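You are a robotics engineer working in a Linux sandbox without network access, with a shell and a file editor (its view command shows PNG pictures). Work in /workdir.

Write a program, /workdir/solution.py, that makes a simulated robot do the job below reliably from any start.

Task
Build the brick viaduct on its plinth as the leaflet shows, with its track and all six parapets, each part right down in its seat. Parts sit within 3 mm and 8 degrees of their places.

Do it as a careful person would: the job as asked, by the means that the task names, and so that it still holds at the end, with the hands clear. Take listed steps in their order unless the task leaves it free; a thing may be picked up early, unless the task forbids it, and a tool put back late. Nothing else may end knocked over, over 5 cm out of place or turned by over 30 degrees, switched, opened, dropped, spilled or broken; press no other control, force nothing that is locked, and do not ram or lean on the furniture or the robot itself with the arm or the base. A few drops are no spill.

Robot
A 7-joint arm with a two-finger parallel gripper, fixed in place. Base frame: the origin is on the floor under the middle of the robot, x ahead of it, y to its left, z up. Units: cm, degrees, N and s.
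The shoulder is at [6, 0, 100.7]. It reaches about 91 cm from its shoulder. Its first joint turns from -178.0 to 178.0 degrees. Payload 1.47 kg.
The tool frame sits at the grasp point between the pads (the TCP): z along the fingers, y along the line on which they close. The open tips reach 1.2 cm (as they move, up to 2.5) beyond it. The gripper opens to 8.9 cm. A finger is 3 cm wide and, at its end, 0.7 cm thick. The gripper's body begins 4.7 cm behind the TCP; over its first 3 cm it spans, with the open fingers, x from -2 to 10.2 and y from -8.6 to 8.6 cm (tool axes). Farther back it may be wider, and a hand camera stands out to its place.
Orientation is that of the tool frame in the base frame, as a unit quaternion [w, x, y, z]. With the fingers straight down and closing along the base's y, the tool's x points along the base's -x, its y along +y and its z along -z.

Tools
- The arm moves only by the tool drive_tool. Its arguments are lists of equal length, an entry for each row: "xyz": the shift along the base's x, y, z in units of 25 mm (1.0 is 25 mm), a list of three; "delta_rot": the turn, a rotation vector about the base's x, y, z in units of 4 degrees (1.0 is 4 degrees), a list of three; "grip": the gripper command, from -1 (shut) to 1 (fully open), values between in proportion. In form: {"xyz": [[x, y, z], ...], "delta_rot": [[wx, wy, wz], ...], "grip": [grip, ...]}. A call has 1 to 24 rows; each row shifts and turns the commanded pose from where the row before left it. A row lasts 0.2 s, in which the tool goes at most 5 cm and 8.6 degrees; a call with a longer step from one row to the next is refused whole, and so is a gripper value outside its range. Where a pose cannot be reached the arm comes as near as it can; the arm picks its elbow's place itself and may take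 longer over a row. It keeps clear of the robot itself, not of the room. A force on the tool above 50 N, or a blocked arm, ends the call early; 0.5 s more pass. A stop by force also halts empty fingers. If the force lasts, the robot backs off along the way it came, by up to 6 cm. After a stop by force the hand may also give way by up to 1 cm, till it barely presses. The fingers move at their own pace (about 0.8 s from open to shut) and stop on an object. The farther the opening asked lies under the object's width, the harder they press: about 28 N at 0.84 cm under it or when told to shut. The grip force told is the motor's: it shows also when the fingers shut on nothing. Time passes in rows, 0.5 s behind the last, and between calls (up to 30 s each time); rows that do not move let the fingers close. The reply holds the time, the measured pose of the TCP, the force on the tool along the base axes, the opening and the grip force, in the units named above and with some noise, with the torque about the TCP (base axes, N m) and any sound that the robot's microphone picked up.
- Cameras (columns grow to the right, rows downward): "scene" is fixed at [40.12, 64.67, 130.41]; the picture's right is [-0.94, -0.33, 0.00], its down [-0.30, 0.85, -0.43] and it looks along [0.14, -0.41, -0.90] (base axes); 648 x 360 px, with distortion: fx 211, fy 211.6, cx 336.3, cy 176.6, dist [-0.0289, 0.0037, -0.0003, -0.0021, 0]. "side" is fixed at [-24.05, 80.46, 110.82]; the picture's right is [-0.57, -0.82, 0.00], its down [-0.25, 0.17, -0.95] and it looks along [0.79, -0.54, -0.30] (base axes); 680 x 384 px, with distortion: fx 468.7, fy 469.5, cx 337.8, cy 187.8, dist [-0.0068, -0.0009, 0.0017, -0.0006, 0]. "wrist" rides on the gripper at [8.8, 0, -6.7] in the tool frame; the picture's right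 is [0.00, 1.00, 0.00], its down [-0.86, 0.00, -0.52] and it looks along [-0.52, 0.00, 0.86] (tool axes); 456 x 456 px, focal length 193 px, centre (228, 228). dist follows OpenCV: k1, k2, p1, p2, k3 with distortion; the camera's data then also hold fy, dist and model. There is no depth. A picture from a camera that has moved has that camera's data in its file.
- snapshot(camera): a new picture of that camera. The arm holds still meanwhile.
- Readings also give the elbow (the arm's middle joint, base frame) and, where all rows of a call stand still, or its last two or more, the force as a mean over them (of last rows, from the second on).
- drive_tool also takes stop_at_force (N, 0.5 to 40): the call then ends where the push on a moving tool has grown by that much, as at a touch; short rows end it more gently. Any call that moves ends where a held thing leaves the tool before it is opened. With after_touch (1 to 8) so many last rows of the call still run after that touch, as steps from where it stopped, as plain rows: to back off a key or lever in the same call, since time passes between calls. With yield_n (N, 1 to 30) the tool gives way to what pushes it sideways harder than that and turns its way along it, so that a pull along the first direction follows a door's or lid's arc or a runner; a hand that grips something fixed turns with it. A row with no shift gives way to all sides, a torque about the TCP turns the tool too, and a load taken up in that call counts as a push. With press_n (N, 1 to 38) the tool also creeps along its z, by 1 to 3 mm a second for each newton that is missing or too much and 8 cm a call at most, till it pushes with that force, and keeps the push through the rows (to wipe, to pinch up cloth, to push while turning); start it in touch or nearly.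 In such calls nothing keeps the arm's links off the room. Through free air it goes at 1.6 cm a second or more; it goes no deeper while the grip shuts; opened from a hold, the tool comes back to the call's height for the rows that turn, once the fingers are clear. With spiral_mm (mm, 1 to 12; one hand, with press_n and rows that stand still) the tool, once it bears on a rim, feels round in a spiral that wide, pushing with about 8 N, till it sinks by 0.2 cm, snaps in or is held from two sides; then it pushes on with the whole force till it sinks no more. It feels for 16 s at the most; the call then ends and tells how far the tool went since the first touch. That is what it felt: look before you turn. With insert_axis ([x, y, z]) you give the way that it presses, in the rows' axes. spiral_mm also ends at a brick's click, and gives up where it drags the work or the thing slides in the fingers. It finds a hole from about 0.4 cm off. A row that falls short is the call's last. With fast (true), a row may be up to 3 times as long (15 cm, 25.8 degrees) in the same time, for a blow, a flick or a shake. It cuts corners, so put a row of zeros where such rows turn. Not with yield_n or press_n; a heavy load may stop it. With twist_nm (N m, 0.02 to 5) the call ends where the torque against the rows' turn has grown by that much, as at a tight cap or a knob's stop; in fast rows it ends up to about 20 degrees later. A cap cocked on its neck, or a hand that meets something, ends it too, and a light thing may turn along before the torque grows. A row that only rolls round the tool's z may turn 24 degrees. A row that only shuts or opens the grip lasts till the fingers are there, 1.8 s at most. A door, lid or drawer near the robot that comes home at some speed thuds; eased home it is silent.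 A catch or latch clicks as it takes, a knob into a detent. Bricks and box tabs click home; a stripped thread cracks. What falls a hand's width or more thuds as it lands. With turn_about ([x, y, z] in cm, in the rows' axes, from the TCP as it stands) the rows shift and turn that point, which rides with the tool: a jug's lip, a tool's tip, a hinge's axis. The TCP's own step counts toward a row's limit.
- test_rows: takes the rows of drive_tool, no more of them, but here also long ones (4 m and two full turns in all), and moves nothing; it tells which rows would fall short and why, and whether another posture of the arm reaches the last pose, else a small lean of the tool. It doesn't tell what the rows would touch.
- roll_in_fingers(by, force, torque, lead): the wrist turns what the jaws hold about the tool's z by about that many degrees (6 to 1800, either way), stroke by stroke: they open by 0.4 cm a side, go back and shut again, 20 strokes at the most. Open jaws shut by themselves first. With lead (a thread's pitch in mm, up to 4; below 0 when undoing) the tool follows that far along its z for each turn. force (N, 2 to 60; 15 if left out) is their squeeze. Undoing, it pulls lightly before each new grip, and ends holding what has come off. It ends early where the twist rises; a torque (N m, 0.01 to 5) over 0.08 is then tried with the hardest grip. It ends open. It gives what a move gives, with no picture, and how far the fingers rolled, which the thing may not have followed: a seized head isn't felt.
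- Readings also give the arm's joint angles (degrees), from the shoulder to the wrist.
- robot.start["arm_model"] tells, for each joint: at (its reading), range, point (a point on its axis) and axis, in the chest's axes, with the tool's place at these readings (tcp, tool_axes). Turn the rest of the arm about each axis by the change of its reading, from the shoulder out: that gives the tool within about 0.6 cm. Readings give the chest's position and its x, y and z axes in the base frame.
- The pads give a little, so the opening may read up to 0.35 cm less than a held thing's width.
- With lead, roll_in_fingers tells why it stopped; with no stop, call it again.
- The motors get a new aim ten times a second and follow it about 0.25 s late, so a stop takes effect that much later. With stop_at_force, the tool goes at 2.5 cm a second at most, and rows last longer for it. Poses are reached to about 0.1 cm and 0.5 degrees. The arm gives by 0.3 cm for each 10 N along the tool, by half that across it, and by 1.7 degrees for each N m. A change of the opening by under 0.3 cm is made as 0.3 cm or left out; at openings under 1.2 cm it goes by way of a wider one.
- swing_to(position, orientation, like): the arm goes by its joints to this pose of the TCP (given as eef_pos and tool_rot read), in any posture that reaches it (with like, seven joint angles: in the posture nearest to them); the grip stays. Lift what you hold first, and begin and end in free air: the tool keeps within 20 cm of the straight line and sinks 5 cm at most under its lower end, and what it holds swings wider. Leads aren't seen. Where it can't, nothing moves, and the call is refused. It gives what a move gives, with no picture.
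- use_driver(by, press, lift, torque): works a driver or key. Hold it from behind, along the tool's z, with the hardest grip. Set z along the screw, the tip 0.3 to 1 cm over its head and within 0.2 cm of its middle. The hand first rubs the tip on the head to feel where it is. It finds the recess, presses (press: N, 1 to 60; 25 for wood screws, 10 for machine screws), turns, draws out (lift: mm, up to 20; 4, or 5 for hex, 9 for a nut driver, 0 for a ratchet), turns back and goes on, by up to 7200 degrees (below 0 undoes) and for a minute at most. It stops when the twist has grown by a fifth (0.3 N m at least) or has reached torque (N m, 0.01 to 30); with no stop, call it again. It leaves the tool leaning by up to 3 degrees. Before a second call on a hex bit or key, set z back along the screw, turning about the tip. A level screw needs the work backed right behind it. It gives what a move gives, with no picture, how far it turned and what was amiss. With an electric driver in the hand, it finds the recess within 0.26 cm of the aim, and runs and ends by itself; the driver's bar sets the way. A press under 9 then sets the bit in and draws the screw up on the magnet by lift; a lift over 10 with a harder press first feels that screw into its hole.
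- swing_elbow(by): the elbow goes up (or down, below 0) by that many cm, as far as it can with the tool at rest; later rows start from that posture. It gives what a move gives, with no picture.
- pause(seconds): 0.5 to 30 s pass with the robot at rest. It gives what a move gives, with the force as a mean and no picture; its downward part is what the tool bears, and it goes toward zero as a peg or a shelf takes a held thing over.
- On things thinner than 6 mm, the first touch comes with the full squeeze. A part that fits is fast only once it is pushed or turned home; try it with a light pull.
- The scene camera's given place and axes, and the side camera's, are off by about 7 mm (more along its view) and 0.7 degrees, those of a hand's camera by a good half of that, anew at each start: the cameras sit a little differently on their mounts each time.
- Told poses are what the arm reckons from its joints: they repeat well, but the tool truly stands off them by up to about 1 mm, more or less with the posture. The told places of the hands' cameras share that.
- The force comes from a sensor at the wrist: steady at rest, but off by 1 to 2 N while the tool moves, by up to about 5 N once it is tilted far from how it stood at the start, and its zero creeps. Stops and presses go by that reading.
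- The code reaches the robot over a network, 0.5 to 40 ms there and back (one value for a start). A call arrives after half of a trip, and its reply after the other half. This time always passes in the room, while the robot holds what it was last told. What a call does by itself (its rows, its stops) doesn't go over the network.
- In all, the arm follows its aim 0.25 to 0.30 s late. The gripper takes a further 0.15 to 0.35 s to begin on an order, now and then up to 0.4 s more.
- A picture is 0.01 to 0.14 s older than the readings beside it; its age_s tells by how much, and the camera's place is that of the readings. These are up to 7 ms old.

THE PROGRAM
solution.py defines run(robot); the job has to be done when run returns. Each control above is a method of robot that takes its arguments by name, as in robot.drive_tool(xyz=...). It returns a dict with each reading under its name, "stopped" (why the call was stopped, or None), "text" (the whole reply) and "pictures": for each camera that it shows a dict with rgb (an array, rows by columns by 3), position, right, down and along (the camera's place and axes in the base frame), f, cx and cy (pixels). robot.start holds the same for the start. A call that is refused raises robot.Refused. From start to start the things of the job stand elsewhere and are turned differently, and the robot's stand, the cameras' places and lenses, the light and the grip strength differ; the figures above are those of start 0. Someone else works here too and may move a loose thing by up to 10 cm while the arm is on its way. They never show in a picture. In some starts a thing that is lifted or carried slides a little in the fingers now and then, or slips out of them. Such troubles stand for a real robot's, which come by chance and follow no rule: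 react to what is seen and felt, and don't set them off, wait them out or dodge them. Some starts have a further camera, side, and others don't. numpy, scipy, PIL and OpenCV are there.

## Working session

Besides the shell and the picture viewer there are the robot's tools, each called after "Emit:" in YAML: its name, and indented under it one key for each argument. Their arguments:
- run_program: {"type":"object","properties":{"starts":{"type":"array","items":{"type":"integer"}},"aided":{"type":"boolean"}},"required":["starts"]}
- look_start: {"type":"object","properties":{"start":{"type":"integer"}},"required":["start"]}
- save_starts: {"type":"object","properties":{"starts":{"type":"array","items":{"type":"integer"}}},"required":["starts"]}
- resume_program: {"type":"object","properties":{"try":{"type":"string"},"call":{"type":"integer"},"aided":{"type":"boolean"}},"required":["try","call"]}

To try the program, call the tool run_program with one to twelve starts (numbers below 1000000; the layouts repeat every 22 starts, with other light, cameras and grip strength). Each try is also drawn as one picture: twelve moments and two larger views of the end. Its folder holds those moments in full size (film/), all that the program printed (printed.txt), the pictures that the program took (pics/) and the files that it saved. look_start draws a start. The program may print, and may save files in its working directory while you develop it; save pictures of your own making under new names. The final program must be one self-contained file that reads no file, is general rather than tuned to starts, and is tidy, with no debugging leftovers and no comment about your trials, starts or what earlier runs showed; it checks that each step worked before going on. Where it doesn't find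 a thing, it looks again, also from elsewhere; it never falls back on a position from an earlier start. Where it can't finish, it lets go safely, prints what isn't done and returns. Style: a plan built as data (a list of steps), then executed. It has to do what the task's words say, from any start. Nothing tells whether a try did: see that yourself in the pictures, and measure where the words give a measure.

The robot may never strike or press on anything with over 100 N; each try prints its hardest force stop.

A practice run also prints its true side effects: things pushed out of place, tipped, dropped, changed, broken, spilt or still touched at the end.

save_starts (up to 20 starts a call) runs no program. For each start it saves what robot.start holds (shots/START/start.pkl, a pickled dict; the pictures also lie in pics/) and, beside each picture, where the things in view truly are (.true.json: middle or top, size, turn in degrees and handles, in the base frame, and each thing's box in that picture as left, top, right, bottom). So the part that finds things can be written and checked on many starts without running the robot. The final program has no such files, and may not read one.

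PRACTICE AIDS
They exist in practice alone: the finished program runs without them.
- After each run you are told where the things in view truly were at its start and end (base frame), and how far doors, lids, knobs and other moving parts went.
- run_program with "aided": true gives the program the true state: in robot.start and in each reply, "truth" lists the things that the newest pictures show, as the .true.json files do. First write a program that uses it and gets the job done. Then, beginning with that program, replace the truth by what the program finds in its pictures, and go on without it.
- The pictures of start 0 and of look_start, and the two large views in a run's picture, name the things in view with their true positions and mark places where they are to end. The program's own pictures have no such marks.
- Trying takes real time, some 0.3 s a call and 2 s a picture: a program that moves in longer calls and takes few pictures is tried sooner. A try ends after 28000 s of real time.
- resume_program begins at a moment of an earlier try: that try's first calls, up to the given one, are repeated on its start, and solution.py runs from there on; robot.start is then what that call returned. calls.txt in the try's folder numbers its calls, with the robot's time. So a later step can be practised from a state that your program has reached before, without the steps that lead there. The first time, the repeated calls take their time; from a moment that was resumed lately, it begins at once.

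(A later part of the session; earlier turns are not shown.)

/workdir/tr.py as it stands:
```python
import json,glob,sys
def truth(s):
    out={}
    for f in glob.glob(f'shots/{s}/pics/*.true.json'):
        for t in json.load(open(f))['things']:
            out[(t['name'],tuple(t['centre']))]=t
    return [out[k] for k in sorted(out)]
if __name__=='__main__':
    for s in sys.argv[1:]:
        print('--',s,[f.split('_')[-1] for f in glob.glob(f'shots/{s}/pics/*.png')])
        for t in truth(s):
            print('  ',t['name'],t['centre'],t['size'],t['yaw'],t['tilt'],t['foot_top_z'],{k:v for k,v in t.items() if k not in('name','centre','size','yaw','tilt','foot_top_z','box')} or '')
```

View /workdir/v/sc1.png

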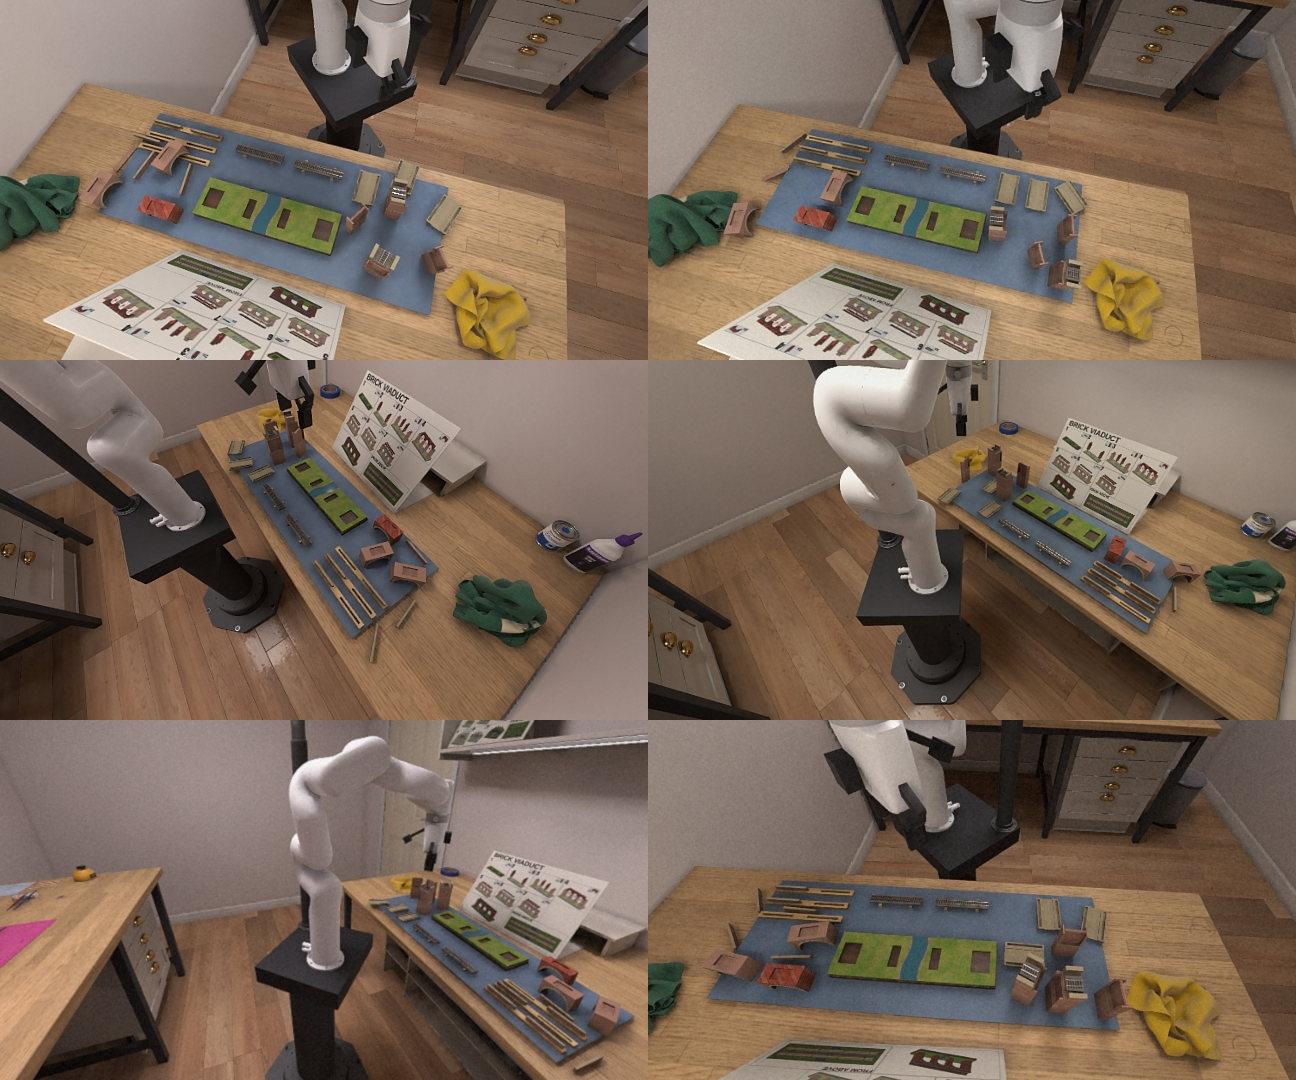

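```bash
cd /workdir; python3 tr.py 20 21 22 44 23 | sed 's/\[8.9, 5.6, 1.2\]//;s/\[8.8, 0.6, 1.7\]//;s/\[4.0, 5.2, 12.9\]//;s/\[8.3, 4.0, 4.8\]//;s/\[2.0, 4.9, 10.9\]//;s/\[13.5, 2.5, 0.8\]//;s/viaduct //'; python3 -c "
import pickle,numpy as np
for s in list(range(26))+[44,45]:
    d=pickle.load(open(f'shots/{s}/start.pkl','rb'))
    P=d['pictures']
    print(s,d['eef_pos'],d['tool_rot'],d['chest position'],d['arm_model']['point'][0],[(c,P[c]['rgb'].shape[:2],P[c]['f'],P[c]['position'].round(0).tolist()) for c in P if c!='side'], 'side' in P)
"
```

```text
-- 20 ['scene.png', 'wrist.png', 'side.png']
   deck slab [17.3, 40.0, 75.8]  45.0 0 [75.2, 76.4] 
   deck slab [22.1, 32.2, 75.8]  51.0 0 [75.2, 76.4] 
   deck slab [27.3, 44.5, 75.8]  107.0 0 [75.2, 76.4] 
   parapet wall [57.7, 1.0, 76.4]  -45.0 0 [75.5, 77.2] 
   parapet wall [63.2, -10.2, 76.4]  -45.0 0 [75.5, 77.2] 
   parapet wall [68.0, -6.3, 76.0]  126.0 0 [75.2, 76.9] 
   parapet wall [72.8, -13.6, 74.8]  -107.0 0 [74.0, 75.7] 
   abutment [6.7, 45.8, 81.6]  -31.0 0 [75.2, 88.1] 
   abutment [26.2, 60.1, 81.6]  -45.0 0 [75.2, 88.1] 
   arch [69.7, 4.6, 77.6]  -45.0 0 [75.2, 80.0] 
   arch [71.4, 14.8, 77.6]  -45.0 0 [75.2, 80.0] 
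   arch [87.1, 5.4, 76.4]  75.0 0 [74.0, 78.8] 
   pier [9.8, 53.4, 79.4]  -66.0 0 [74.0, 84.9] 
   pier [13.3, 45.3, 80.6]  -39.0 0 [75.2, 86.1] 
   track [31.8, 23.3, 76.3]  -45.0 0 [75.9, 76.7] 
   track [43.8, 11.3, 76.3]  -45.0 0 [75.9, 76.7] 
-- 21 ['scene.png', 'wrist.png', 'side.png']
   deck slab [34.8, 44.8, 75.5]  -56.0 15 [73.6, 77.5] 
   deck slab [38.3, 32.7, 75.8]  -104.0 0 [75.2, 76.4] 
   deck slab [40.5, 22.5, 75.8]  0.0 0 [75.2, 76.4] 
   parapet wall [37.5, -36.9, 76.4]  -90.0 0 [75.5, 77.2] 
   parapet wall [37.5, -25.1, 76.4]  -90.0 0 [75.5, 77.2] 
   parapet wall [41.5, -36.9, 76.4]  -90.0 0 [75.5, 77.2] 
   parapet wall [41.5, -25.1, 76.4]  -90.0 0 [75.5, 77.2] 
   abutment [54.1, 27.1, 81.6]  -173.0 0 [75.2, 88.1] 
   abutment [61.0, 39.0, 81.6]  -90.0 0 [75.2, 88.1] 
   arch [42.2, -45.7, 76.4]  -11.0 0 [74.0, 78.8] 
   arch [53.8, -34.2, 77.6]  123.0 0 [75.2, 80.0] 
   arch [57.1, -23.1, 77.6]  21.0 0 [75.2, 80.0] 
   pier [54.9, 21.4, 80.6]  -98.0 0 [75.2, 86.1] 
   pier [62.7, 24.3, 80.6]  5.0 0 [75.2, 86.1] 
   track [39.0, -8.0, 76.3]  -90.0 0 [75.9, 76.7] 
   track [39.0, 9.0, 76.3]  -90.0 0 [75.9, 76.7] 
-- 22 ['scene.png', 'wrist.png', 'side.png']
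   deck slab [19.3, 53.0, 75.7]  26.0 22 [73.6, 77.9] 
   deck slab [26.0, 43.9, 75.8]  -98.0 0 [75.2, 76.4] 
   deck slab [33.9, 37.5, 75.8]  45.0 0 [75.2, 76.4] 
   parapet wall [65.5, 1.7, 76.4]  -45.0 0 [75.5, 77.2] 
   parapet wall [68.3, 4.5, 76.4]  -45.0 0 [75.5, 77.2] 
   parapet wall [79.4, 19.2, 76.0]  -153.0 0 [75.2, 76.9] 
   parapet wall [82.1, -9.0, 74.8]  -130.0 0 [74.0, 75.7] 
   abutment [33.4, 64.2, 81.6]  90.0 0 [75.2, 88.1] 
   abutment [40.8, 48.3, 81.6]  165.0 0 [75.2, 88.1] 
   arch [80.3, 8.1, 77.6]  -45.0 0 [75.2, 80.0] 
   arch [84.1, 12.9, 77.6]  141.0 0 [75.2, 80.0] 
   arch [88.8, -0.1, 77.0]  -167.0 9 [74.0, 80.0] 
   pier [33.5, 51.1, 80.6]  60.0 0 [75.2, 86.1] 
   pier [45.8, 53.6, 80.6]  -92.0 0 [75.2, 86.1] 
   track [42.4, 26.9, 76.3]  -45.0 0 [75.9, 76.7] 
   track [54.4, 14.8, 76.3]  -45.0 0 [75.9, 76.7] 
-- 44 ['scene.png', 'wrist.png', 'side.png']
   deck slab [19.3, 53.0, 75.7]  26.0 22 [73.6, 77.9] 
   deck slab [26.0, 43.9, 75.8]  -98.0 0 [75.2, 76.4] 
   deck slab [33.9, 37.5, 75.8]  45.0 0 [75.2, 76.4] 
   parapet wall [65.5, 1.7, 76.4]  -45.0 0 [75.5, 77.2] 
   parapet wall [68.3, 4.5, 76.4]  -45.0 0 [75.5, 77.2] 
   parapet wall [79.4, 19.2, 76.0]  -153.0 0 [75.2, 76.9] 
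   parapet wall [82.1, -9.0, 74.8]  -130.0 0 [74.0, 75.7] 
   abutment [33.4, 64.2, 81.6]  90.0 0 [75.2, 88.1] 
   abutment [40.8, 48.3, 81.6]  165.0 0 [75.2, 88.1] 
   arch [80.3, 8.1, 77.6]  -45.0 0 [75.2, 80.0] 
   arch [84.1, 12.9, 77.6]  141.0 0 [75.2, 80.0] 
   arch [88.8, -0.1, 77.0]  -167.0 9 [74.0, 80.0] 
   pier [33.5, 51.1, 80.6]  60.0 0 [75.2, 86.1] 
   pier [45.8, 53.6, 80.6]  -92.0 0 [75.2, 86.1] 
   track [42.4, 26.9, 76.3]  -45.0 0 [75.9, 76.7] 
   track [54.4, 14.8, 76.3]  -45.0 0 [75.9, 76.7] 
-- 23 ['scene.png', 'wrist.png', 'side.png']
   deck slab [21.1, 45.9, 75.8]  -57.0 0 [75.2, 76.4] 
   deck slab [27.9, 36.4, 75.8]  45.0 0 [75.2, 76.4] 
   deck slab [30.3, 26.4, 75.8]  28.0 0 [75.2, 76.4] 
   parapet wall [65.5, -5.4, 76.4]  -45.0 0 [75.5, 77.2] 
   parapet wall [68.3, -2.5, 76.4]  -45.0 0 [75.5, 77.2] 
   parapet wall [73.8, -13.7, 76.4]  -45.0 0 [75.5, 77.2] 
   parapet wall [79.6, -10.8, 75.8]  141.0 55 [75.1, 76.5] 
   abutment [34.6, 57.9, 81.6]  -111.0 0 [75.2, 88.1] 
   abutment [45.2, 46.8, 81.6]  67.0 0 [75.2, 88.1] 
   arch [80.3, 1.1, 77.6]  -45.0 0 [75.2, 80.0] 
   arch [82.0, 11.3, 77.6]  -45.0 0 [75.2, 80.0] 
   arch [90.2, 3.2, 77.6]  -45.0 0 [75.2, 80.0] 
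   pier [20.7, 56.9, 76.4]  56.0 90 [74.0, 78.9] 
   pier [30.4, 50.2, 80.6]  -45.0 0 [75.2, 86.1] 
   track [42.4, 19.8, 76.3]  -45.0 0 [75.9, 76.7] 
   track [54.4, 7.8, 76.3]  -45.0 0 [75.9, 76.7] 
0 [44.85, -11.34, 102.17] [0.0, 0.0, 1.0, 0.0] [-0.01, -0.02, 100.7] [6.0, 0.0, 0.0] [('scene', (360, 648), 211.0, [40.0, 65.0, 130.0]), ('wrist', (456, 456), 192.7, [36.0, -11.0, 109.0])] True
1 [37.96, 9.55, 108.33] [0.0, 0.0, 1.0, 0.0] [-0.01, 0.03, 100.67] [6.0, 0.0, 0.0] [('scene', (360, 648), 246.6, [5.0, 65.0, 147.0]), ('wrist', (456, 456), 192.7, [29.0, 9.0, 115.0])] True
2 [45.26, -9.53, 103.75] [0.001, 0.0, 1.0, 0.0] [0.01, -0.0, 100.7] [6.0, 0.0, 0.0] [('scene', (360, 648), 211.0, [5.0, 50.0, 147.0]), ('wrist', (456, 456), 192.7, [37.0, -10.0, 111.0])] True
3 [39.27, -24.43, 106.55] [0.0, 0.0, 1.0, 0.0] [0.01, -0.0, 100.69] [6.0, 0.0, 0.0] [('scene', (360, 648), 235.8, [5.0, -50.0, 130.0]), ('wrist', (456, 456), 192.7, [31.0, -24.0, 113.0])] True
4 [17.6, 35.7, 101.63] [0.0, 0.0, 1.0, 0.0] [0.0, -0.0, 100.71] [6.0, 0.0, 0.0] [('scene', (360, 648), 297.0, [40.0, 65.0, 146.0]), ('wrist', (456, 456), 192.7, [9.0, 36.0, 108.0])] True
5 [43.72, 9.19, 108.98] [0.0, 0.0, 1.0, 0.0] [-0.0, 0.02, 100.69] [6.0, 0.0, 0.0] [('scene', (360, 648), 240.7, [5.0, 65.0, 146.0]), ('wrist', (456, 456), 192.7, [35.0, 9.0, 116.0])] True
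6 [14.35, 32.94, 102.43] [0.0, 0.0, 1.0, 0.0] [-0.0, 0.01, 100.7] [6.0, 0.0, 0.0] [('scene', (360, 648), 288.0, [40.0, 65.0, 146.0]), ('wrist', (456, 456), 192.7, [6.0, 33.0, 109.0])] True
7 [18.49, 40.55, 110.17] [0.0, 0.0, 1.0, 0.0] [0.0, 0.01, 100.72] [6.0, 0.0, 0.0] [('scene', (360, 648), 265.6, [40.0, 65.0, 146.0]), ('wrist', (456, 456), 192.7, [10.0, 41.0, 117.0])] True
8 [43.77, -17.99, 104.97] [0.0, 0.0, 1.0, 0.0] [-0.01, -0.01, 100.69] [6.0, 0.0, 0.0] [('scene', (360, 648), 211.0, [22.0, -65.0, 130.0]), ('wrist', (456, 456), 192.7, [35.0, -18.0, 112.0])] True
9 [17.27, 37.28, 106.84] [0.0, 0.0, 1.0, 0.0] [0.01, 0.01, 100.7] [6.0, 0.0, 0.0] [('scene', (360, 648), 265.1, [22.0, -49.0, 147.0]), ('wrist', (456, 456), 192.7, [9.0, 37.0, 114.0])] True
10 [32.81, 33.14, 101.75] [0.001, 0.0, 1.0, 0.0] [-0.0, -0.01, 100.71] [6.0, 0.0, 0.0] [('scene', (360, 648), 263.9, [40.0, -64.0, 131.0]), ('wrist', (456, 456), 192.7, [24.0, 33.0, 109.0])] True
11 [29.55, 32.26, 104.88] [0.0, 0.0, 1.0, 0.0] [-0.01, 0.01, 100.7] [6.0, 0.0, 0.0] [('scene', (360, 648), 255.1, [40.0, 65.0, 131.0]), ('wrist', (456, 456), 192.7, [21.0, 32.0, 112.0])] True
12 [39.12, -2.58, 108.8] [0.0, 0.0, 1.0, 0.0] [0.0, 0.0, 100.71] [6.0, 0.0, 0.0] [('scene', (360, 648), 211.0, [40.0, 64.0, 131.0]), ('wrist', (456, 456), 192.7, [30.0, -3.0, 116.0])] True
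13 [38.93, 24.98, 106.12] [0.001, 0.0, 1.0, 0.0] [0.01, -0.0, 100.7] [6.0, 0.0, 0.0] [('scene', (360, 648), 211.0, [5.0, 64.0, 131.0]), ('wrist', (456, 456), 192.7, [30.0, 25.0, 113.0])] True
14 [25.9, -29.13, 104.55] [0.0, -0.001, 1.0, 0.0] [0.0, -0.01, 100.72] [6.0, 0.0, 0.0] [('scene', (360, 648), 230.7, [40.0, 50.0, 131.0]), ('wrist', (456, 456), 192.7, [17.0, -29.0, 111.0])] True
15 [40.19, 35.22, 105.95] [0.001, 0.002, 1.0, 0.0] [0.01, 0.0, 100.7] [6.0, 0.0, 0.0] [('scene', (360, 648), 309.5, [22.0, -49.0, 147.0]), ('wrist', (456, 456), 192.7, [32.0, 35.0, 113.0])] True
16 [39.04, 36.42, 106.45] [0.001, -0.002, 1.0, -0.001] [-0.01, 0.0, 100.73] [6.0, 0.0, 0.0] [('scene', (360, 648), 254.3, [40.0, 65.0, 130.0]), ('wrist', (456, 456), 192.7, [30.0, 36.0, 113.0])] True
17 [42.78, 0.46, 110.18] [0.0, 0.0, 1.0, -0.001] [0.0, -0.02, 100.71] [6.0, 0.0, 0.0] [('scene', (360, 648), 282.0, [40.0, -49.0, 131.0]), ('wrist', (456, 456), 192.7, [34.0, 0.0, 117.0])] True
18 [53.14, -5.02, 102.37] [0.0, 0.0, 1.0, 0.0] [0.0, -0.01, 100.7] [6.0, 0.0, 0.0] [('scene', (360, 648), 211.0, [5.0, 50.0, 130.0]), ('wrist', (456, 456), 192.7, [44.0, -5.0, 109.0])] True
19 [40.88, 19.0, 108.6] [0.0, 0.0, 1.0, 0.0] [-0.01, 0.0, 100.69] [6.0, 0.0, 0.0] [('scene', (360, 648), 254.5, [22.0, -49.0, 131.0]), ('wrist', (456, 456), 192.7, [32.0, 19.0, 115.0])] True
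20 [25.23, 39.45, 101.63] [0.0, 0.0, 1.0, 0.0] [-0.01, 0.01, 100.7] [6.0, 0.0, 0.0] [('scene', (360, 648), 258.2, [22.0, 65.0, 130.0]), ('wrist', (456, 456), 192.7, [17.0, 39.0, 108.0])] True
21 [51.96, -8.11, 102.59] [0.0, -0.001, 1.0, 0.0] [-0.01, -0.0, 100.71] [6.0, 0.0, 0.0] [('scene', (360, 648), 224.6, [23.0, 65.0, 131.0]), ('wrist', (456, 456), 192.7, [43.0, -8.0, 109.0])] True
22 [45.3, -5.37, 107.04] [0.0, 0.0, 1.0, 0.0] [0.0, 0.0, 100.69] [6.0, 0.0, 0.0] [('scene', (360, 648), 211.0, [22.0, 65.0, 146.0]), ('wrist', (456, 456), 192.7, [37.0, -5.0, 114.0])] True
23 [23.64, 42.92, 100.05] [0.0, 0.0, 1.0, 0.0] [0.01, -0.0, 100.69] [6.0, 0.0, 0.0] [('scene', (360, 648), 286.3, [40.0, -49.0, 131.0]), ('wrist', (456, 456), 192.7, [15.0, 43.0, 107.0])] True
24 [20.35, 30.95, 108.27] [0.0, 0.0, 1.0, -0.001] [0.02, 0.01, 100.69] [6.0, 0.0, 0.0] [('scene', (360, 648), 231.7, [22.0, 50.0, 146.0]), ('wrist', (456, 456), 192.7, [12.0, 31.0, 115.0])] True
25 [22.58, -36.68, 104.48] [0.001, 0.0, 1.0, 0.001] [-0.02, 0.0, 100.7] [6.0, 0.0, 0.0] [('scene', (360, 648), 211.0, [6.0, 50.0, 147.0]), ('wrist', (456, 456), 192.7, [14.0, -37.0, 111.0])] True
44 [44.3, 29.77, 100.6] [0.0, 0.0, 1.0, 0.0] [0.01, -0.01, 100.7] [6.0, 0.0, 0.0] [('scene', (360, 648), 234.1, [40.0, 65.0, 130.0]), ('wrist', (456, 456), 192.7, [36.0, 30.0, 107.0])] True
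45 [43.49, -15.99, 106.93] [0.001, 0.0, 1.0, -0.001] [0.0, -0.0, 100.7] [6.0, 0.0, 0.0] [('scene', (360, 648), 211.0, [5.0, 50.0, 146.0]), ('wrist', (456, 456), 192.7, [35.0, -16.0, 114.0])] True
```

```bash
cd /workdir; python3 -c "
import cv2,numpy as np
a=cv2.imread('shots/0/pics/000_side.png')[70:384,60:420]
cv2.imwrite('v/a.png',cv2.resize(a,None,fx=3.5,fy=3.5,interpolation=cv2.INTER_CUBIC))
"
```

```text
(no output)
```

View /workdir/v/a.png

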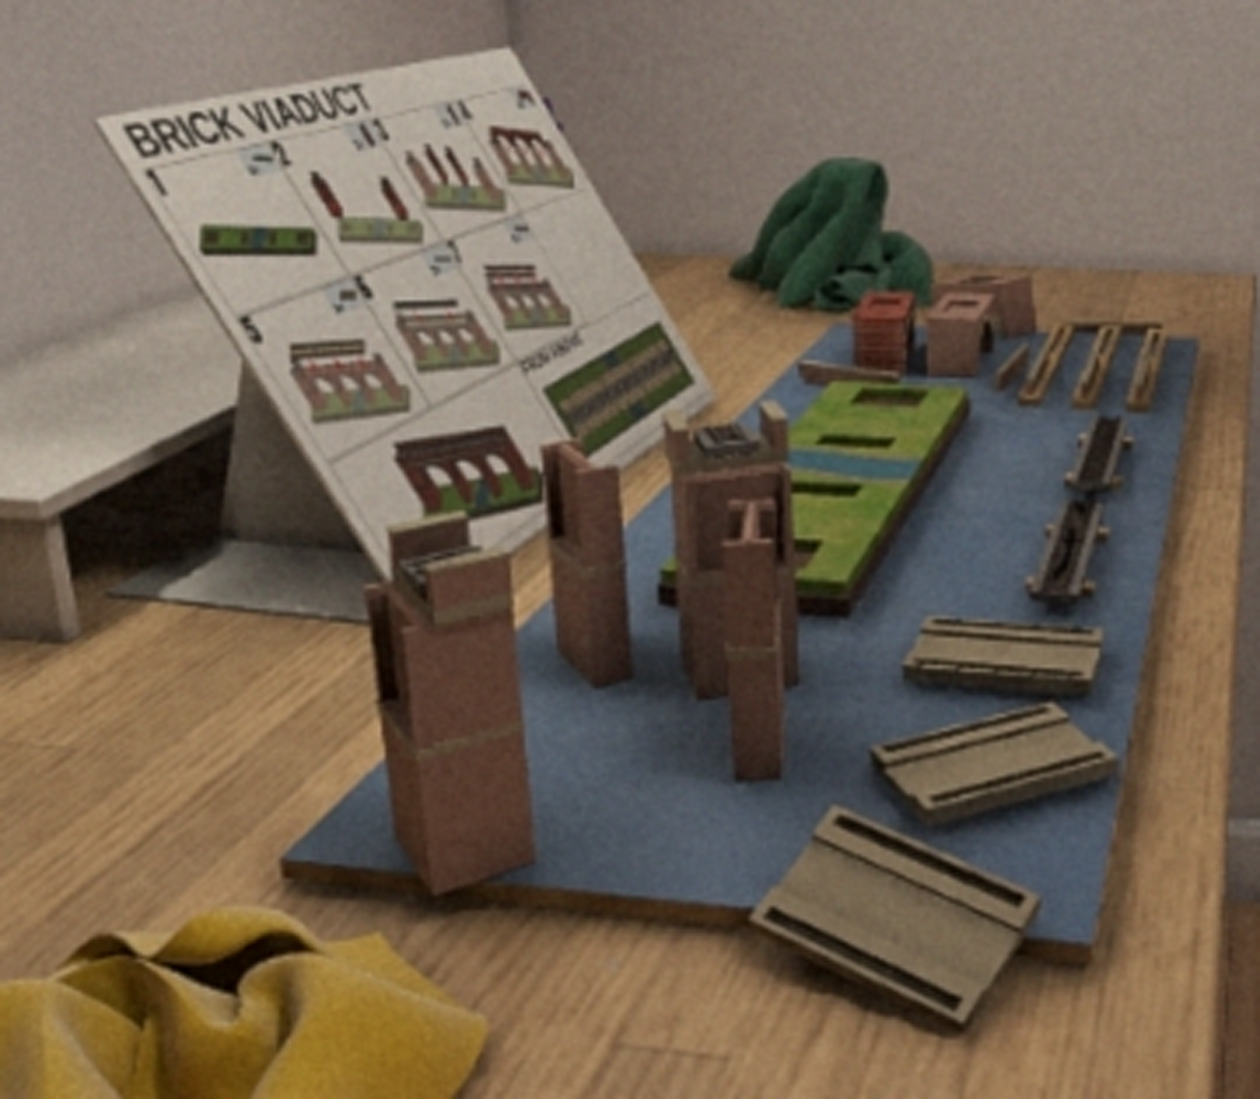

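```bash
cd /workdir; cat > solution.py <<'E'
import numpy as np, os, pickle, time
from scipy.spatial.transform import Rotation as Rot
CAM_P=np.array([8.74,0,-6.7]); CAM_R=np.array([[0,1,0],[-.8557,0,-.5174],[-.5174,0,.8557]]).T
def quat(R):
    q=Rot.from_matrix(R).as_quat(); return [q[3],q[0],q[1],q[2]]
def mat(q): return Rot.from_quat([q[1],q[2],q[3],q[0]]).as_matrix()
def look(target,along,downhint,dist):
    a=np.array(along,float); a/=np.linalg.norm(a)
    d=np.array(downhint,float); d-=a*(d@a); d/=np.linalg.norm(d)
    Rc=np.column_stack([np.cross(d,a),d,a])
    R=Rc@CAM_R.T
    return np.array(target)-a*dist-R@CAM_P,R
def run(robot):
    print(os.getcwd(), [m for m in dir(robot) if not m.startswith('_')])
    st=robot.start
    print(st.get('truth'))
    u=np.array([.7071,-.7071,0]); v=np.array([.7071,.7071,0]); z=np.array([0,0,1.])
    o=np.array([48.4,20.85,75.2])
    cur=st
    def go(p,R):
        nonlocal cur
        p0=np.array(cur['eef_pos']);R0=mat(cur['tool_rot'])
        w=Rot.from_matrix(R@R0.T).as_rotvec(degrees=True)
        n=int(max(1,np.ceil(np.linalg.norm(p-p0)/4),np.ceil(np.linalg.norm(w)/8)))
        rows=dict(xyz=[list((p-p0)/n/2.5)]*n,delta_rot=[list(w/n/4)]*n,grip=[1]*n)
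        print('TEST',robot.test_rows(**rows))
        t=time.time()
        cur=robot.drive_tool(**rows)
        print(p,cur['text'],list(cur.keys()),list(cur['pictures']),time.time()-t)
    def snap():
        t=time.time()
        r=robot.snapshot(camera='wrist'); print(r['text'],list(r.keys()),time.time()-t)
    go(*look(o+v*13+z*0,-z,v,38)); snap()
    go(*look(o+v*38+z*10,v*.7-z*.7,v,28)); snap()
    go(*look(o+v*38+z*10-u*6,v*.7-z*.7,v,20)); snap()
    go(*look(o+v*38+z*10+u*6,v*.7-z*.7,v,20)); snap()
    go(*look(o+v*13+z*0,-z,v,25)); snap()
    go(*look(o+v*10+u*30,-z,v,25)); snap()
    go(*look(o+v*10+u*0,-z,v,35))
    go(*look(o+v*10-u*30,-z,v,32)); snap()
E
```

```text
(no output)
```

Emit:
run_program:
  starts: [0]
  aided: true

```text
start 0: the program ran to its end; ended at 10 s after 23 calls; force stops 0; side effects: none; picture: runs/004_start0/film.png
truly, at the start (base frame, cm): viaduct abutment middle [33.4, 64.2, 81.6], turned 90.0 degrees; viaduct pier middle [33.5, 51.1, 80.6], turned 60.0 degrees; viaduct track middle [42.4, 26.9, 76.3], turned -45.0 degrees; viaduct abutment middle [40.8, 48.3, 81.6], turned 165.0 degrees; viaduct pier middle [45.8, 53.6, 80.6], turned -92.0 degrees; viaduct track middle [54.4, 14.8, 76.3], turned -45.0 degrees; viaduct arch middle [84.1, 12.9, 77.6], turned 141.0 degrees; deck slab middle [19.3, 53.0, 75.7], turned 26.0 degrees; parapet wall middle [65.5, 1.7, 76.4], turned -45.0 degrees; parapet wall middle [79.4, 19.2, 76.0], turned -153.0 degrees; viaduct arch middle [88.8, -0.1, 77.0], turned -167.0 degrees; deck slab middle [26.0, 43.9, 75.8], turned -98.0 degrees; parapet wall middle [68.3, 4.5, 76.4], turned -45.0 degrees; parapet wall middle [82.1, -9.0, 74.8], turned -130.0 degrees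; viaduct arch middle [80.3, 8.1, 77.6], turned -45.0 degrees; deck slab middle [33.9, 37.5, 75.8], turned 45.0 degrees
truly, at the end (base frame, cm): viaduct abutment middle [33.4, 64.2, 81.6], turned 90.0 degrees; viaduct pier middle [33.5, 51.1, 80.6], turned 60.0 degrees; viaduct track middle [42.4, 26.9, 76.3], turned -45.0 degrees; viaduct abutment middle [40.8, 48.3, 81.6], turned 165.0 degrees; viaduct pier middle [45.8, 53.6, 80.6], turned -92.0 degrees; viaduct track middle [54.4, 14.8, 76.3], turned -45.0 degrees; viaduct arch middle [84.1, 12.9, 77.6], turned 141.0 degrees; deck slab middle [19.3, 53.0, 75.7], turned 26.0 degrees; parapet wall middle [65.5, 1.7, 76.4], turned -45.0 degrees; parapet wall middle [79.4, 19.2, 76.0], turned -153.0 degrees; viaduct arch middle [88.8, -0.1, 77.0], turned -167.0 degrees; deck slab middle [26.0, 43.9, 75.8], turned -98.0 degrees; parapet wall middle [68.3, 4.5, 76.4], turned -45.0 degrees; parapet wall middle [82.1, -9.0, 74.8], turned -130.0 degrees; viaduct arch middle [80.3, 8.1, 77.6], turned -45.0 degrees; deck slab middle [33.9, 37.5, 75.8], turned 45.0 degrees
: -92.0, 'tilt': 0, 'foot_top_z': [75.2, 86.1]}, {'name': 'viaduct track', 'centre': [54.4, 14.8, 76.3], 'size': [13.5, 2.5, 0.8], 'yaw': -45.0, 'tilt': 0, 'foot_top_z': [75.9, 76.7]}, {'name': 'viaduct arch', 'centre': [84.1, 12.9, 77.6], 'size': [8.3, 4.0, 4.8], 'yaw': 141.0, 'tilt': 0, 'foot_top_z': [75.2, 80.0]}, {'name': 'deck slab', 'centre': [19.3, 53.0, 75.7], 'size': [8.9, 5.6, 1.2], 'yaw': 26.0, 'tilt': 22, 'foot_top_z': [73.6, 77.9]}, {'name': 'parapet wall', 'centre': [65.5, 1.7, 76.4], 'size': [8.8, 0.6, 1.7], 'yaw': -45.0, 'tilt': 0, 'foot_top_z': [75.5, 77.2]}, {'name': 'parapet wall', 'centre': [79.4, 19.2, 76.0], 'size': [8.8, 0.6,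 1.7], 'yaw': -153.0, 'tilt': 0, 'foot_top_z': [75.2, 76.9]}, {'name': 'viaduct arch', 'centre': [88.8, -0.1, 77.0], 'size': [8.3, 4.0, 4.8], 'yaw': -167.0, 'tilt': 9, 'foot_top_z': [74.0, 80.0]}, {'name': 'deck slab', 'centre': [26.0, 43.9, 75.8], 'size': [8.9, 5.6, 1.2], 'yaw': -98.0, 'tilt': 0, 'foot_top_z': [75.2, 76.4]}, {'name': 'parapet wall', 'centre': [68.3, 4.5, 76.4], 'size': [8.8, 0.6, 1.7], 'yaw': -45.0, 'tilt': 0, 'foot_top_z': [75.5, 77.2]}, {'name': 'parapet wall', 'centre': [82.1, -9.0, 74.8], 'size': [8.8, 0.6, 1.7], 'yaw': -130.0, 'tilt': 0, 'foot_top_z': [74.0, 75.7]}, {'name': 'viaduct arch', 'centre': [80.3, 8.1, 77.6], 'size': [8.3, 4.0, 4.8], 'yaw': -45.0, 'tilt': 0, 'foot_top_z': [75.2, 80.0]}, {'name': 'deck slab', 'centre': [33.9, 37.5, 75.8], 'size': [8.9, 5.6, 1.2], 'yaw': 45.0, 'tilt': 0, 'foot_top_z': [75.2, 76.4]}], 'pictures': {}}
[37.0950807 51.9710807 96.944734 ] t: 10.0
eef_pos: [51.78, 37.93, 99.06]
tool_rot: [-0.152, -0.344, 0.925, -0.061]
wrist_force: [-0.2, 0.2, 0.0]
ft_torque: [-0.03, -0.04, 0.03]
width: 8.88
grip_force: 0.1
joint angles: [42.4, 59.6, -13.2, 20.3, 10.0, 119.3, 176.5]
elbow: [27.39, 17.92, 111.1]
out of reach, approached as far as the arm can: row 4 (row 4: joint 7 at its end (1 is at the shoulder); short by 2.5 cm and 2.0 degrees)
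joints allow a turn about the tool's z of: [0.0, -360.0]
chest position: [-0.01, -0.02, 100.7]
chest axes: [[1.0, 0.0001, 0.0], [-0.0001, 1.0, 0.0], [0.0, 0.0, 1.0]] ['stopped', 'text', 't', 'eef_pos', 'tool_rot', 'wrist_force', 'ft_torque', 'width', 'grip_force', 'joint angles', 'elbow', 'out of reach, approached as far as the arm can', "joints allow a turn about the tool's z of", 'chest position', 'chest axes', 'truth', 'pictures'] [] 0.9670019149780273
taken ['stopped', 'text', 'taken', 'truth', 'pictures'] 0.6382973194122314
```

```bash
cd /workdir/runs/004_start0; ls . pics film; cut -c1-400 printed.txt | grep -v "^chest\|^ft_\|^width\|^grip" | head -80; cat calls.txt | cut -c1-200
```

```text
.:
calls.txt
film
film.png
pics
printed.txt
solution.py

film:
00_0s.png
01_0s.png
02_0s.png
03_5s.png
04_5s.png
05_5s.png
06_5s.png
07_5s.png
08_5s.png
09_10s.png
10_10s.png
11_10s.png

pics:
000_scene.json
000_scene.png
000_side.json
000_side.png
000_wrist.json
000_wrist.png
003_wrist.json
003_wrist.png
006_wrist.json
006_wrist.png
010_wrist.json
010_wrist.png
013_wrist.json
013_wrist.png
016_wrist.json
016_wrist.png
019_wrist.json
019_wrist.png
024_wrist.json
024_wrist.png
/workdir/runs/004_start0 ['Refused', 'start']
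[{'name': 'viaduct abutment', 'centre': [33.4, 64.2, 81.6], 'size': [4.0, 5.2, 12.9], 'yaw': 90.0, 'tilt': 0, 'foot_top_z': [75.2, 88.1]}, {'name': 'viaduct pier', 'centre': [33.5, 51.1, 80.6], 'size': [2.0, 4.9, 10.9], 'yaw': 60.0, 'tilt': 0, 'foot_top_z': [75.2, 86.1]}, {'name': 'viaduct track', 'centre': [42.4, 26.9, 76.3], 'size': [13.5, 2.5, 0.8], 'yaw': -45.0, 'tilt': 0, 'foot_top_z': [75.9,
TEST {'stopped': None, 'text': 'would fall short: row 10, 11, 12 (row 10: the arm is stretched; short by 2.6 cm and 3.0 degrees; no clear posture reaches the last pose from here)', 'would fall short': 'row 10, 11, 12 (row 10: the arm is stretched; short by 2.6 cm and 3.0 degrees; no clear posture reaches the last pose from here)', 'truth': [{'name': 'viaduct abutment', 'centre': [33.4, 64.2, 81.6]
[ 60.4293807  32.8793807 102.944734 ] t: 3.0
eef_pos: [56.93, 23.06, 102.7]
tool_rot: [-0.194, -0.294, 0.933, -0.08]
wrist_force: [-0.7, 0.4, -0.1]
joint angles: [26.2, 56.0, 5.1, 20.7, -10.4, 127.0, 170.4]
elbow: [30.2, 12.4, 112.8]
out of reach, approached as far as the arm can: row 10 (row 10: the arm is stretched; short by 2.6 cm and 3.0 degrees)
joints allow a turn about the tool's z of: [10.0, -350.0]
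taken ['stopped', 'text', 'taken', 'truth', 'pictures'] 0.4990105628967285
TEST {'stopped': None, 'text': 'would fall short: row 2 (row 2: the arm is stretched; short by 2.5 cm and 4.0 degrees; no clear posture reaches the last pose from here; it does with the tool turned by [11.0, -11.0, 0.0] degrees about the base axes)', 'would fall short': 'row 2 (row 2: the arm is stretched; short by 2.5 cm and 4.0 degrees; no clear posture reaches the last pose from here; it does w
[ 68.40360416  40.85360416 100.584549  ] t: 4.1
eef_pos: [59.19, 26.87, 102.12]
tool_rot: [-0.129, -0.316, 0.938, -0.052]
wrist_force: [-0.3, 0.3, -0.2]
joint angles: [27.1, 55.5, 6.1, 22.2, -8.6, 118.1, 171.1]
elbow: [29.92, 12.91, 113.0]
out of reach, approached as far as the arm can: row 2 (row 2: the arm is stretched; short by 2.5 cm and 4.0 degrees)
joints allow a turn about the tool's z of: [10.0, -350.0]
taken ['stopped', 'text', 'taken', 'truth', 'pictures'] 0.45664143562316895
TEST {'stopped': None, 'text': 'would fall short: row 2, 3, 4, 5, 6, 7 (row 2: the arm is stretched; short by 3.7 cm and 4.0 degrees; no clear posture reaches the last pose from here; it does with the tool turned by [21.0, -21.0, 0.0] degrees about the base axes)', 'would fall short': 'row 2, 3, 4, 5, 6, 7 (row 2: the arm is stretched; short by 3.7 cm and 4.0 degrees; no clear posture reaches the 
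[68.16098498 49.09618498 94.92766763] t: 5.1
eef_pos: [60.3, 29.93, 100.91]
tool_rot: [-0.095, -0.325, 0.94, -0.039]
wrist_force: [-0.3, 0.2, -0.1]
joint angles: [29.1, 56.0, 3.9, 23.6, -5.7, 112.1, 171.8]
elbow: [29.6, 13.49, 112.8]
out of reach, approached as far as the arm can: row 2 (row 2: the arm is stretched; short by 3.7 cm and 4.0 degrees)
joints allow a turn about the tool's z of: [0.0, -350.0]
taken ['stopped', 'text', 'taken', 'truth', 'pictures'] 0.6324307918548584
TEST {'stopped': None, 'text': 'would fall short: row 1, 2, 3, 4, 5, 6 (row 1: the arm is stretched; short by 2.9 cm and 4.0 degrees; no clear posture reaches the last pose from here; it does with the tool turned by [21.0, -21.0, 0.0] degrees about the base axes)', 'would fall short': 'row 1, 2, 3, 4, 5, 6 (row 1: the arm is stretched; short by 2.9 cm and 4.0 degrees; no clear posture reaches the 
[76.64618498 40.61098498 94.92766763] t: 5.9
eef_pos: [60.64, 30.13, 100.77]
tool_rot: [-0.089, -0.325, 0.941, -0.035]
wrist_force: [-0.3, 0.2, -0.1]
joint angles: [28.9, 56.4, 4.0, 23.2, -5.4, 111.4, 171.8]
elbow: [29.69, 13.5, 112.6]
out of reach, approached as far as the arm can: row 1 (row 1: the arm is stretched; short by 2.9 cm and 4.0 degrees)
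joints allow a turn about the tool's z of: [0.0, -350.0]
taken ['stopped', 'text', 'taken', 'truth', 'pictures'] 0.42455601692199707
TEST {'stopped': None, 'text': 'would fall short: row 1, 2, 3 (row 1: the arm is stretched; short by 3.6 cm and 7.0 degrees; no clear posture reaches the last pose from here; it does with the tool turned by [21.0, -21.0, 0.0] degrees about the base axes)', 'would fall short': 'row 1, 2, 3 (row 1: the arm is stretched; short by 3.6 cm and 7.0 degrees; no clear posture reaches the last pose from her
[60.4293807 32.8793807 89.944734 ] t: 6.8
eef_pos: [60.6, 30.2, 100.57]
tool_rot: [-0.091, -0.329, 0.939, -0.036]
wrist_force: [-0.1, 0.2, -0.1]
joint angles: [29.3, 55.4, 2.5, 25.2, -4.2, 110.4, 171.3]
elbow: [29.52, 13.51, 112.99]
out of reach, approached as far as the arm can: row 1 (row 1: the arm is stretched; short by 3.6 cm and 7.0 degrees)
joints allow a turn about the tool's z of: [0.0, -350.0]
taken ['stopped', 'text', 'taken', 'truth', 'pictures'] 0.40151357650756836
TEST {'stopped': None, 'text': 'would fall short: row 1, 2, 3, 4, 5, 6, 7, 8 (row 1: the arm is stretched; short by 3.3 cm and 2.0 degrees; no clear posture reaches the last pose from here)', 'would fall short': 'row 1, 2, 3, 4, 5, 6, 7, 8 (row 1: the arm is stretched; short by 3.3 cm and 2.0 degrees; no clear posture reaches the last pose from here)', 'truth': [{'name': 'viaduct abutment', 'centr
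[79.5210807  9.5450807 89.944734 ] t: 7.7
eef_pos: [60.81, 29.78, 100.39]
tool_rot: [-0.092, -0.329, 0.939, -0.037]
wrist_force: [0.0, 0.3, -0.2]
joint angles: [29.4, 55.8, 0.7, 24.9, -2.9, 110.6, 170.4]
elbow: [29.69, 13.39, 112.79]
out of reach, approached as far as the arm can: row 1 (row 1: the arm is stretched; short by 3.3 cm and 2.0 degrees)
joints allow a turn about the tool's z of: [10.0, -350.0]
taken ['stopped', 'text', 'taken', 'truth', 'pictures'] 0.4010448455810547
TEST {'stopped': None, 'text': 'would fall short: row 1, 2, 3 (row 1: the arm is stretched; short by 0.8 cm and 7.0 degrees; no clear posture reaches the last pose from here; it does with the tool turned by [21.0, -21.0, 0.0] degrees about the base axes)', 'would fall short': 'row 1, 2, 3 (row 1: the arm is stretched; short by 0.8 cm and 7.0 degrees; no clear posture reaches the last pose from her
[58.3080807 30.7580807 99.944734 ] t: 8.5
eef_pos: [60.72, 29.78, 100.26]
tool_rot: [-0.095, -0.329, 0.939, -0.042]
wrist_force: [-0.1, 0.2, -0.1]
joint angles: [29.6, 56.4, 0.4, 23.9, -3.2, 111.2, 170.4]
elbow: [29.71, 13.5, 112.58]
out of reach, approached as far as the arm can: row 1 (row 1: the arm is stretched; short by 0.8 cm and 7.0 degrees)
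joints allow a turn about the tool's z of: [10.0, -350.0]
TEST {'stopped': None, 'text': 'would fall short: row 4, 5, 6, 7, 8, 9 (row 4: joint 7 at its end (1 is at the shoulder); short by 2.5 cm and 2.0 degrees; no clear posture reaches the last pose from here; it does with the tool turned by [28.0, -2.0, -11.0] degrees about the base axes)', 'would fall short': 'row 4, 5, 6, 7, 8, 9 (row 4: joint 7 at its end (1 is at the shoulder); short by 2.5 cm and
[37.0950807 51.9710807 96.944734 ] t: 10.0
eef_pos: [51.78, 37.93, 99.06]
tool_rot: [-0.152, -0.344, 0.925, -0.061]
wrist_force: [-0.2, 0.2, 0.0]
joint angles: [42.4, 59.6, -13.2, 20.3, 10.0, 119.3, 176.5]
elbow: [27.39, 17.92, 111.1]
out of reach, approached as far as the arm can: row 4 (row 4: joint 7 at its end (1 is at the shoulder); short by 2.5 cm and 2.0 degrees)
joints allow a turn about the tool's z of: [0.0, -360.0]
1 0.1 s test_rows
2 3.0 s drive_tool
3 3.1 s snapshot
4 3.1 s test_rows
5 4.1 s drive_tool
6 4.1 s snapshot
7 4.1 s test_rows
8 5.1 s drive_tool
9 5.1 s snapshot
10 5.2 s test_rows
11 5.9 s drive_tool
12 5.9 s snapshot
13 6.0 s test_rows
14 6.8 s drive_tool
15 6.9 s snapshot
16 6.9 s test_rows
17 7.7 s drive_tool
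18 7.7 s snapshot
19 7.7 s test_rows
20 8.5 s drive_tool
21 8.5 s test_rows
22 10.0 s drive_tool
23 10.1 s snapshot
```

View /workdir/runs/004_start0/film.png

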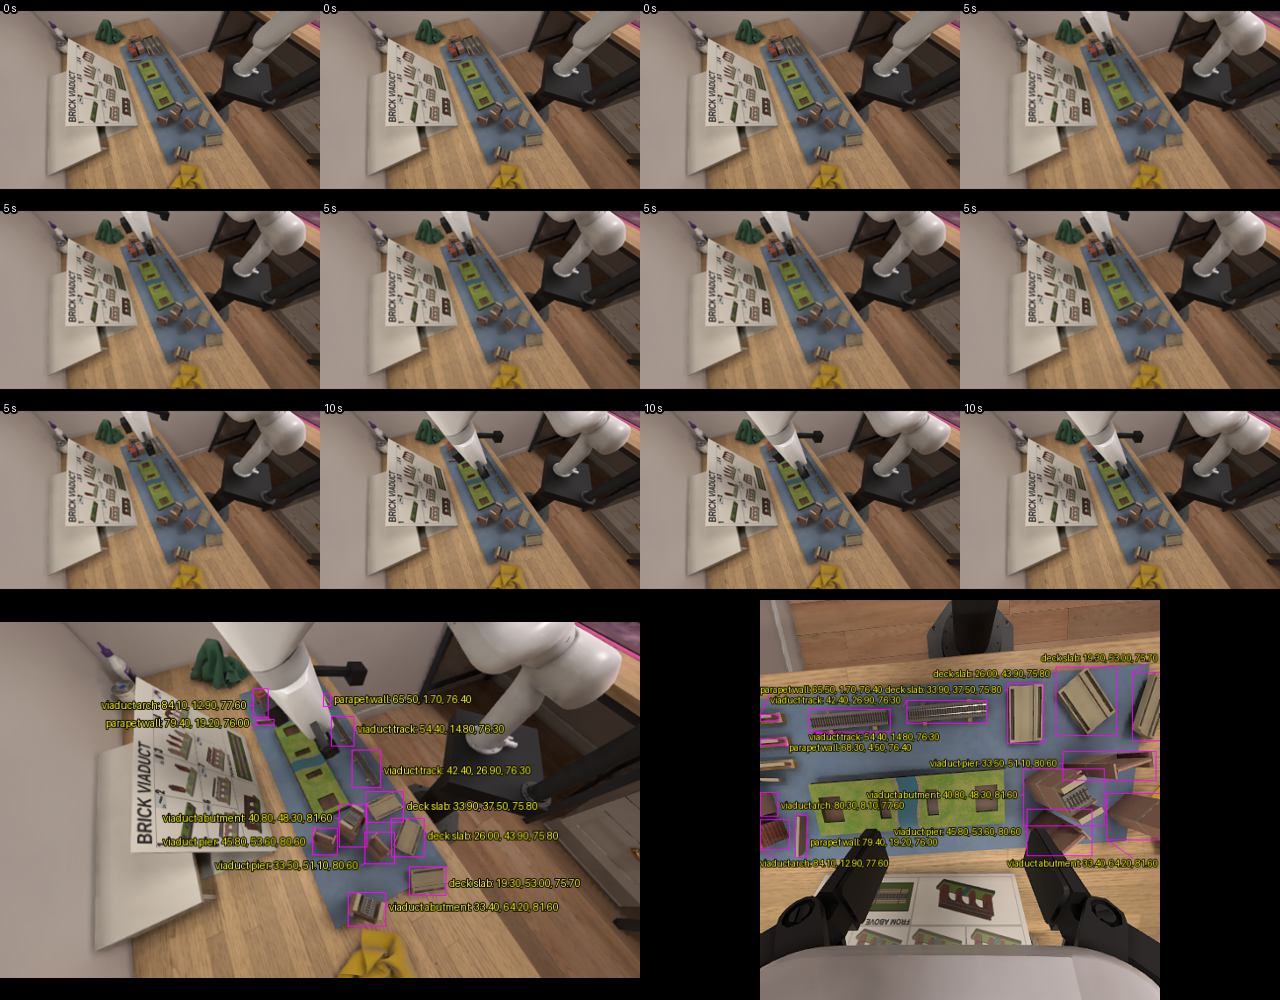

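```bash
cd /workdir; cat > big.py <<'E'
import cv2,sys,numpy as np
# big.py out scale cols file[:x0,y0,x1,y1] ...
out,sc,cols=sys.argv[1],float(sys.argv[2]),int(sys.argv[3])
ims=[]
for a in sys.argv[4:]:
    f,*c=a.split(':'); im=cv2.imread(f)
    if c:
        x0,y0,x1,y1=map(int,c[0].split(',')); im=im[y0:y1,x0:x1]
    im=cv2.resize(im,None,fx=sc,fy=sc,interpolation=cv2.INTER_CUBIC if sc>=1 else cv2.INTER_AREA)
    cv2.putText(im,f.split('/')[-1][:-4],(3,12),0,.45,(0,255,255),1)
    ims.append(im)
H=max(i.shape[0] for i in ims);W=max(i.shape[1] for i in ims)
ims=[cv2.copyMakeBorder(i,0,H-i.shape[0],0,W-i.shape[1],0) for i in ims]
while len(ims)%cols: ims.append(ims[0]*0)
cv2.imwrite(out,np.vstack([np.hstack(ims[i:i+cols]) for i in range(0,len(ims),cols)]))
E
python3 big.py v/a.png 1.5 2 runs/004_start0/pics/003_wrist.png runs/004_start0/pics/024_wrist.png
```

```text
(no output)
```

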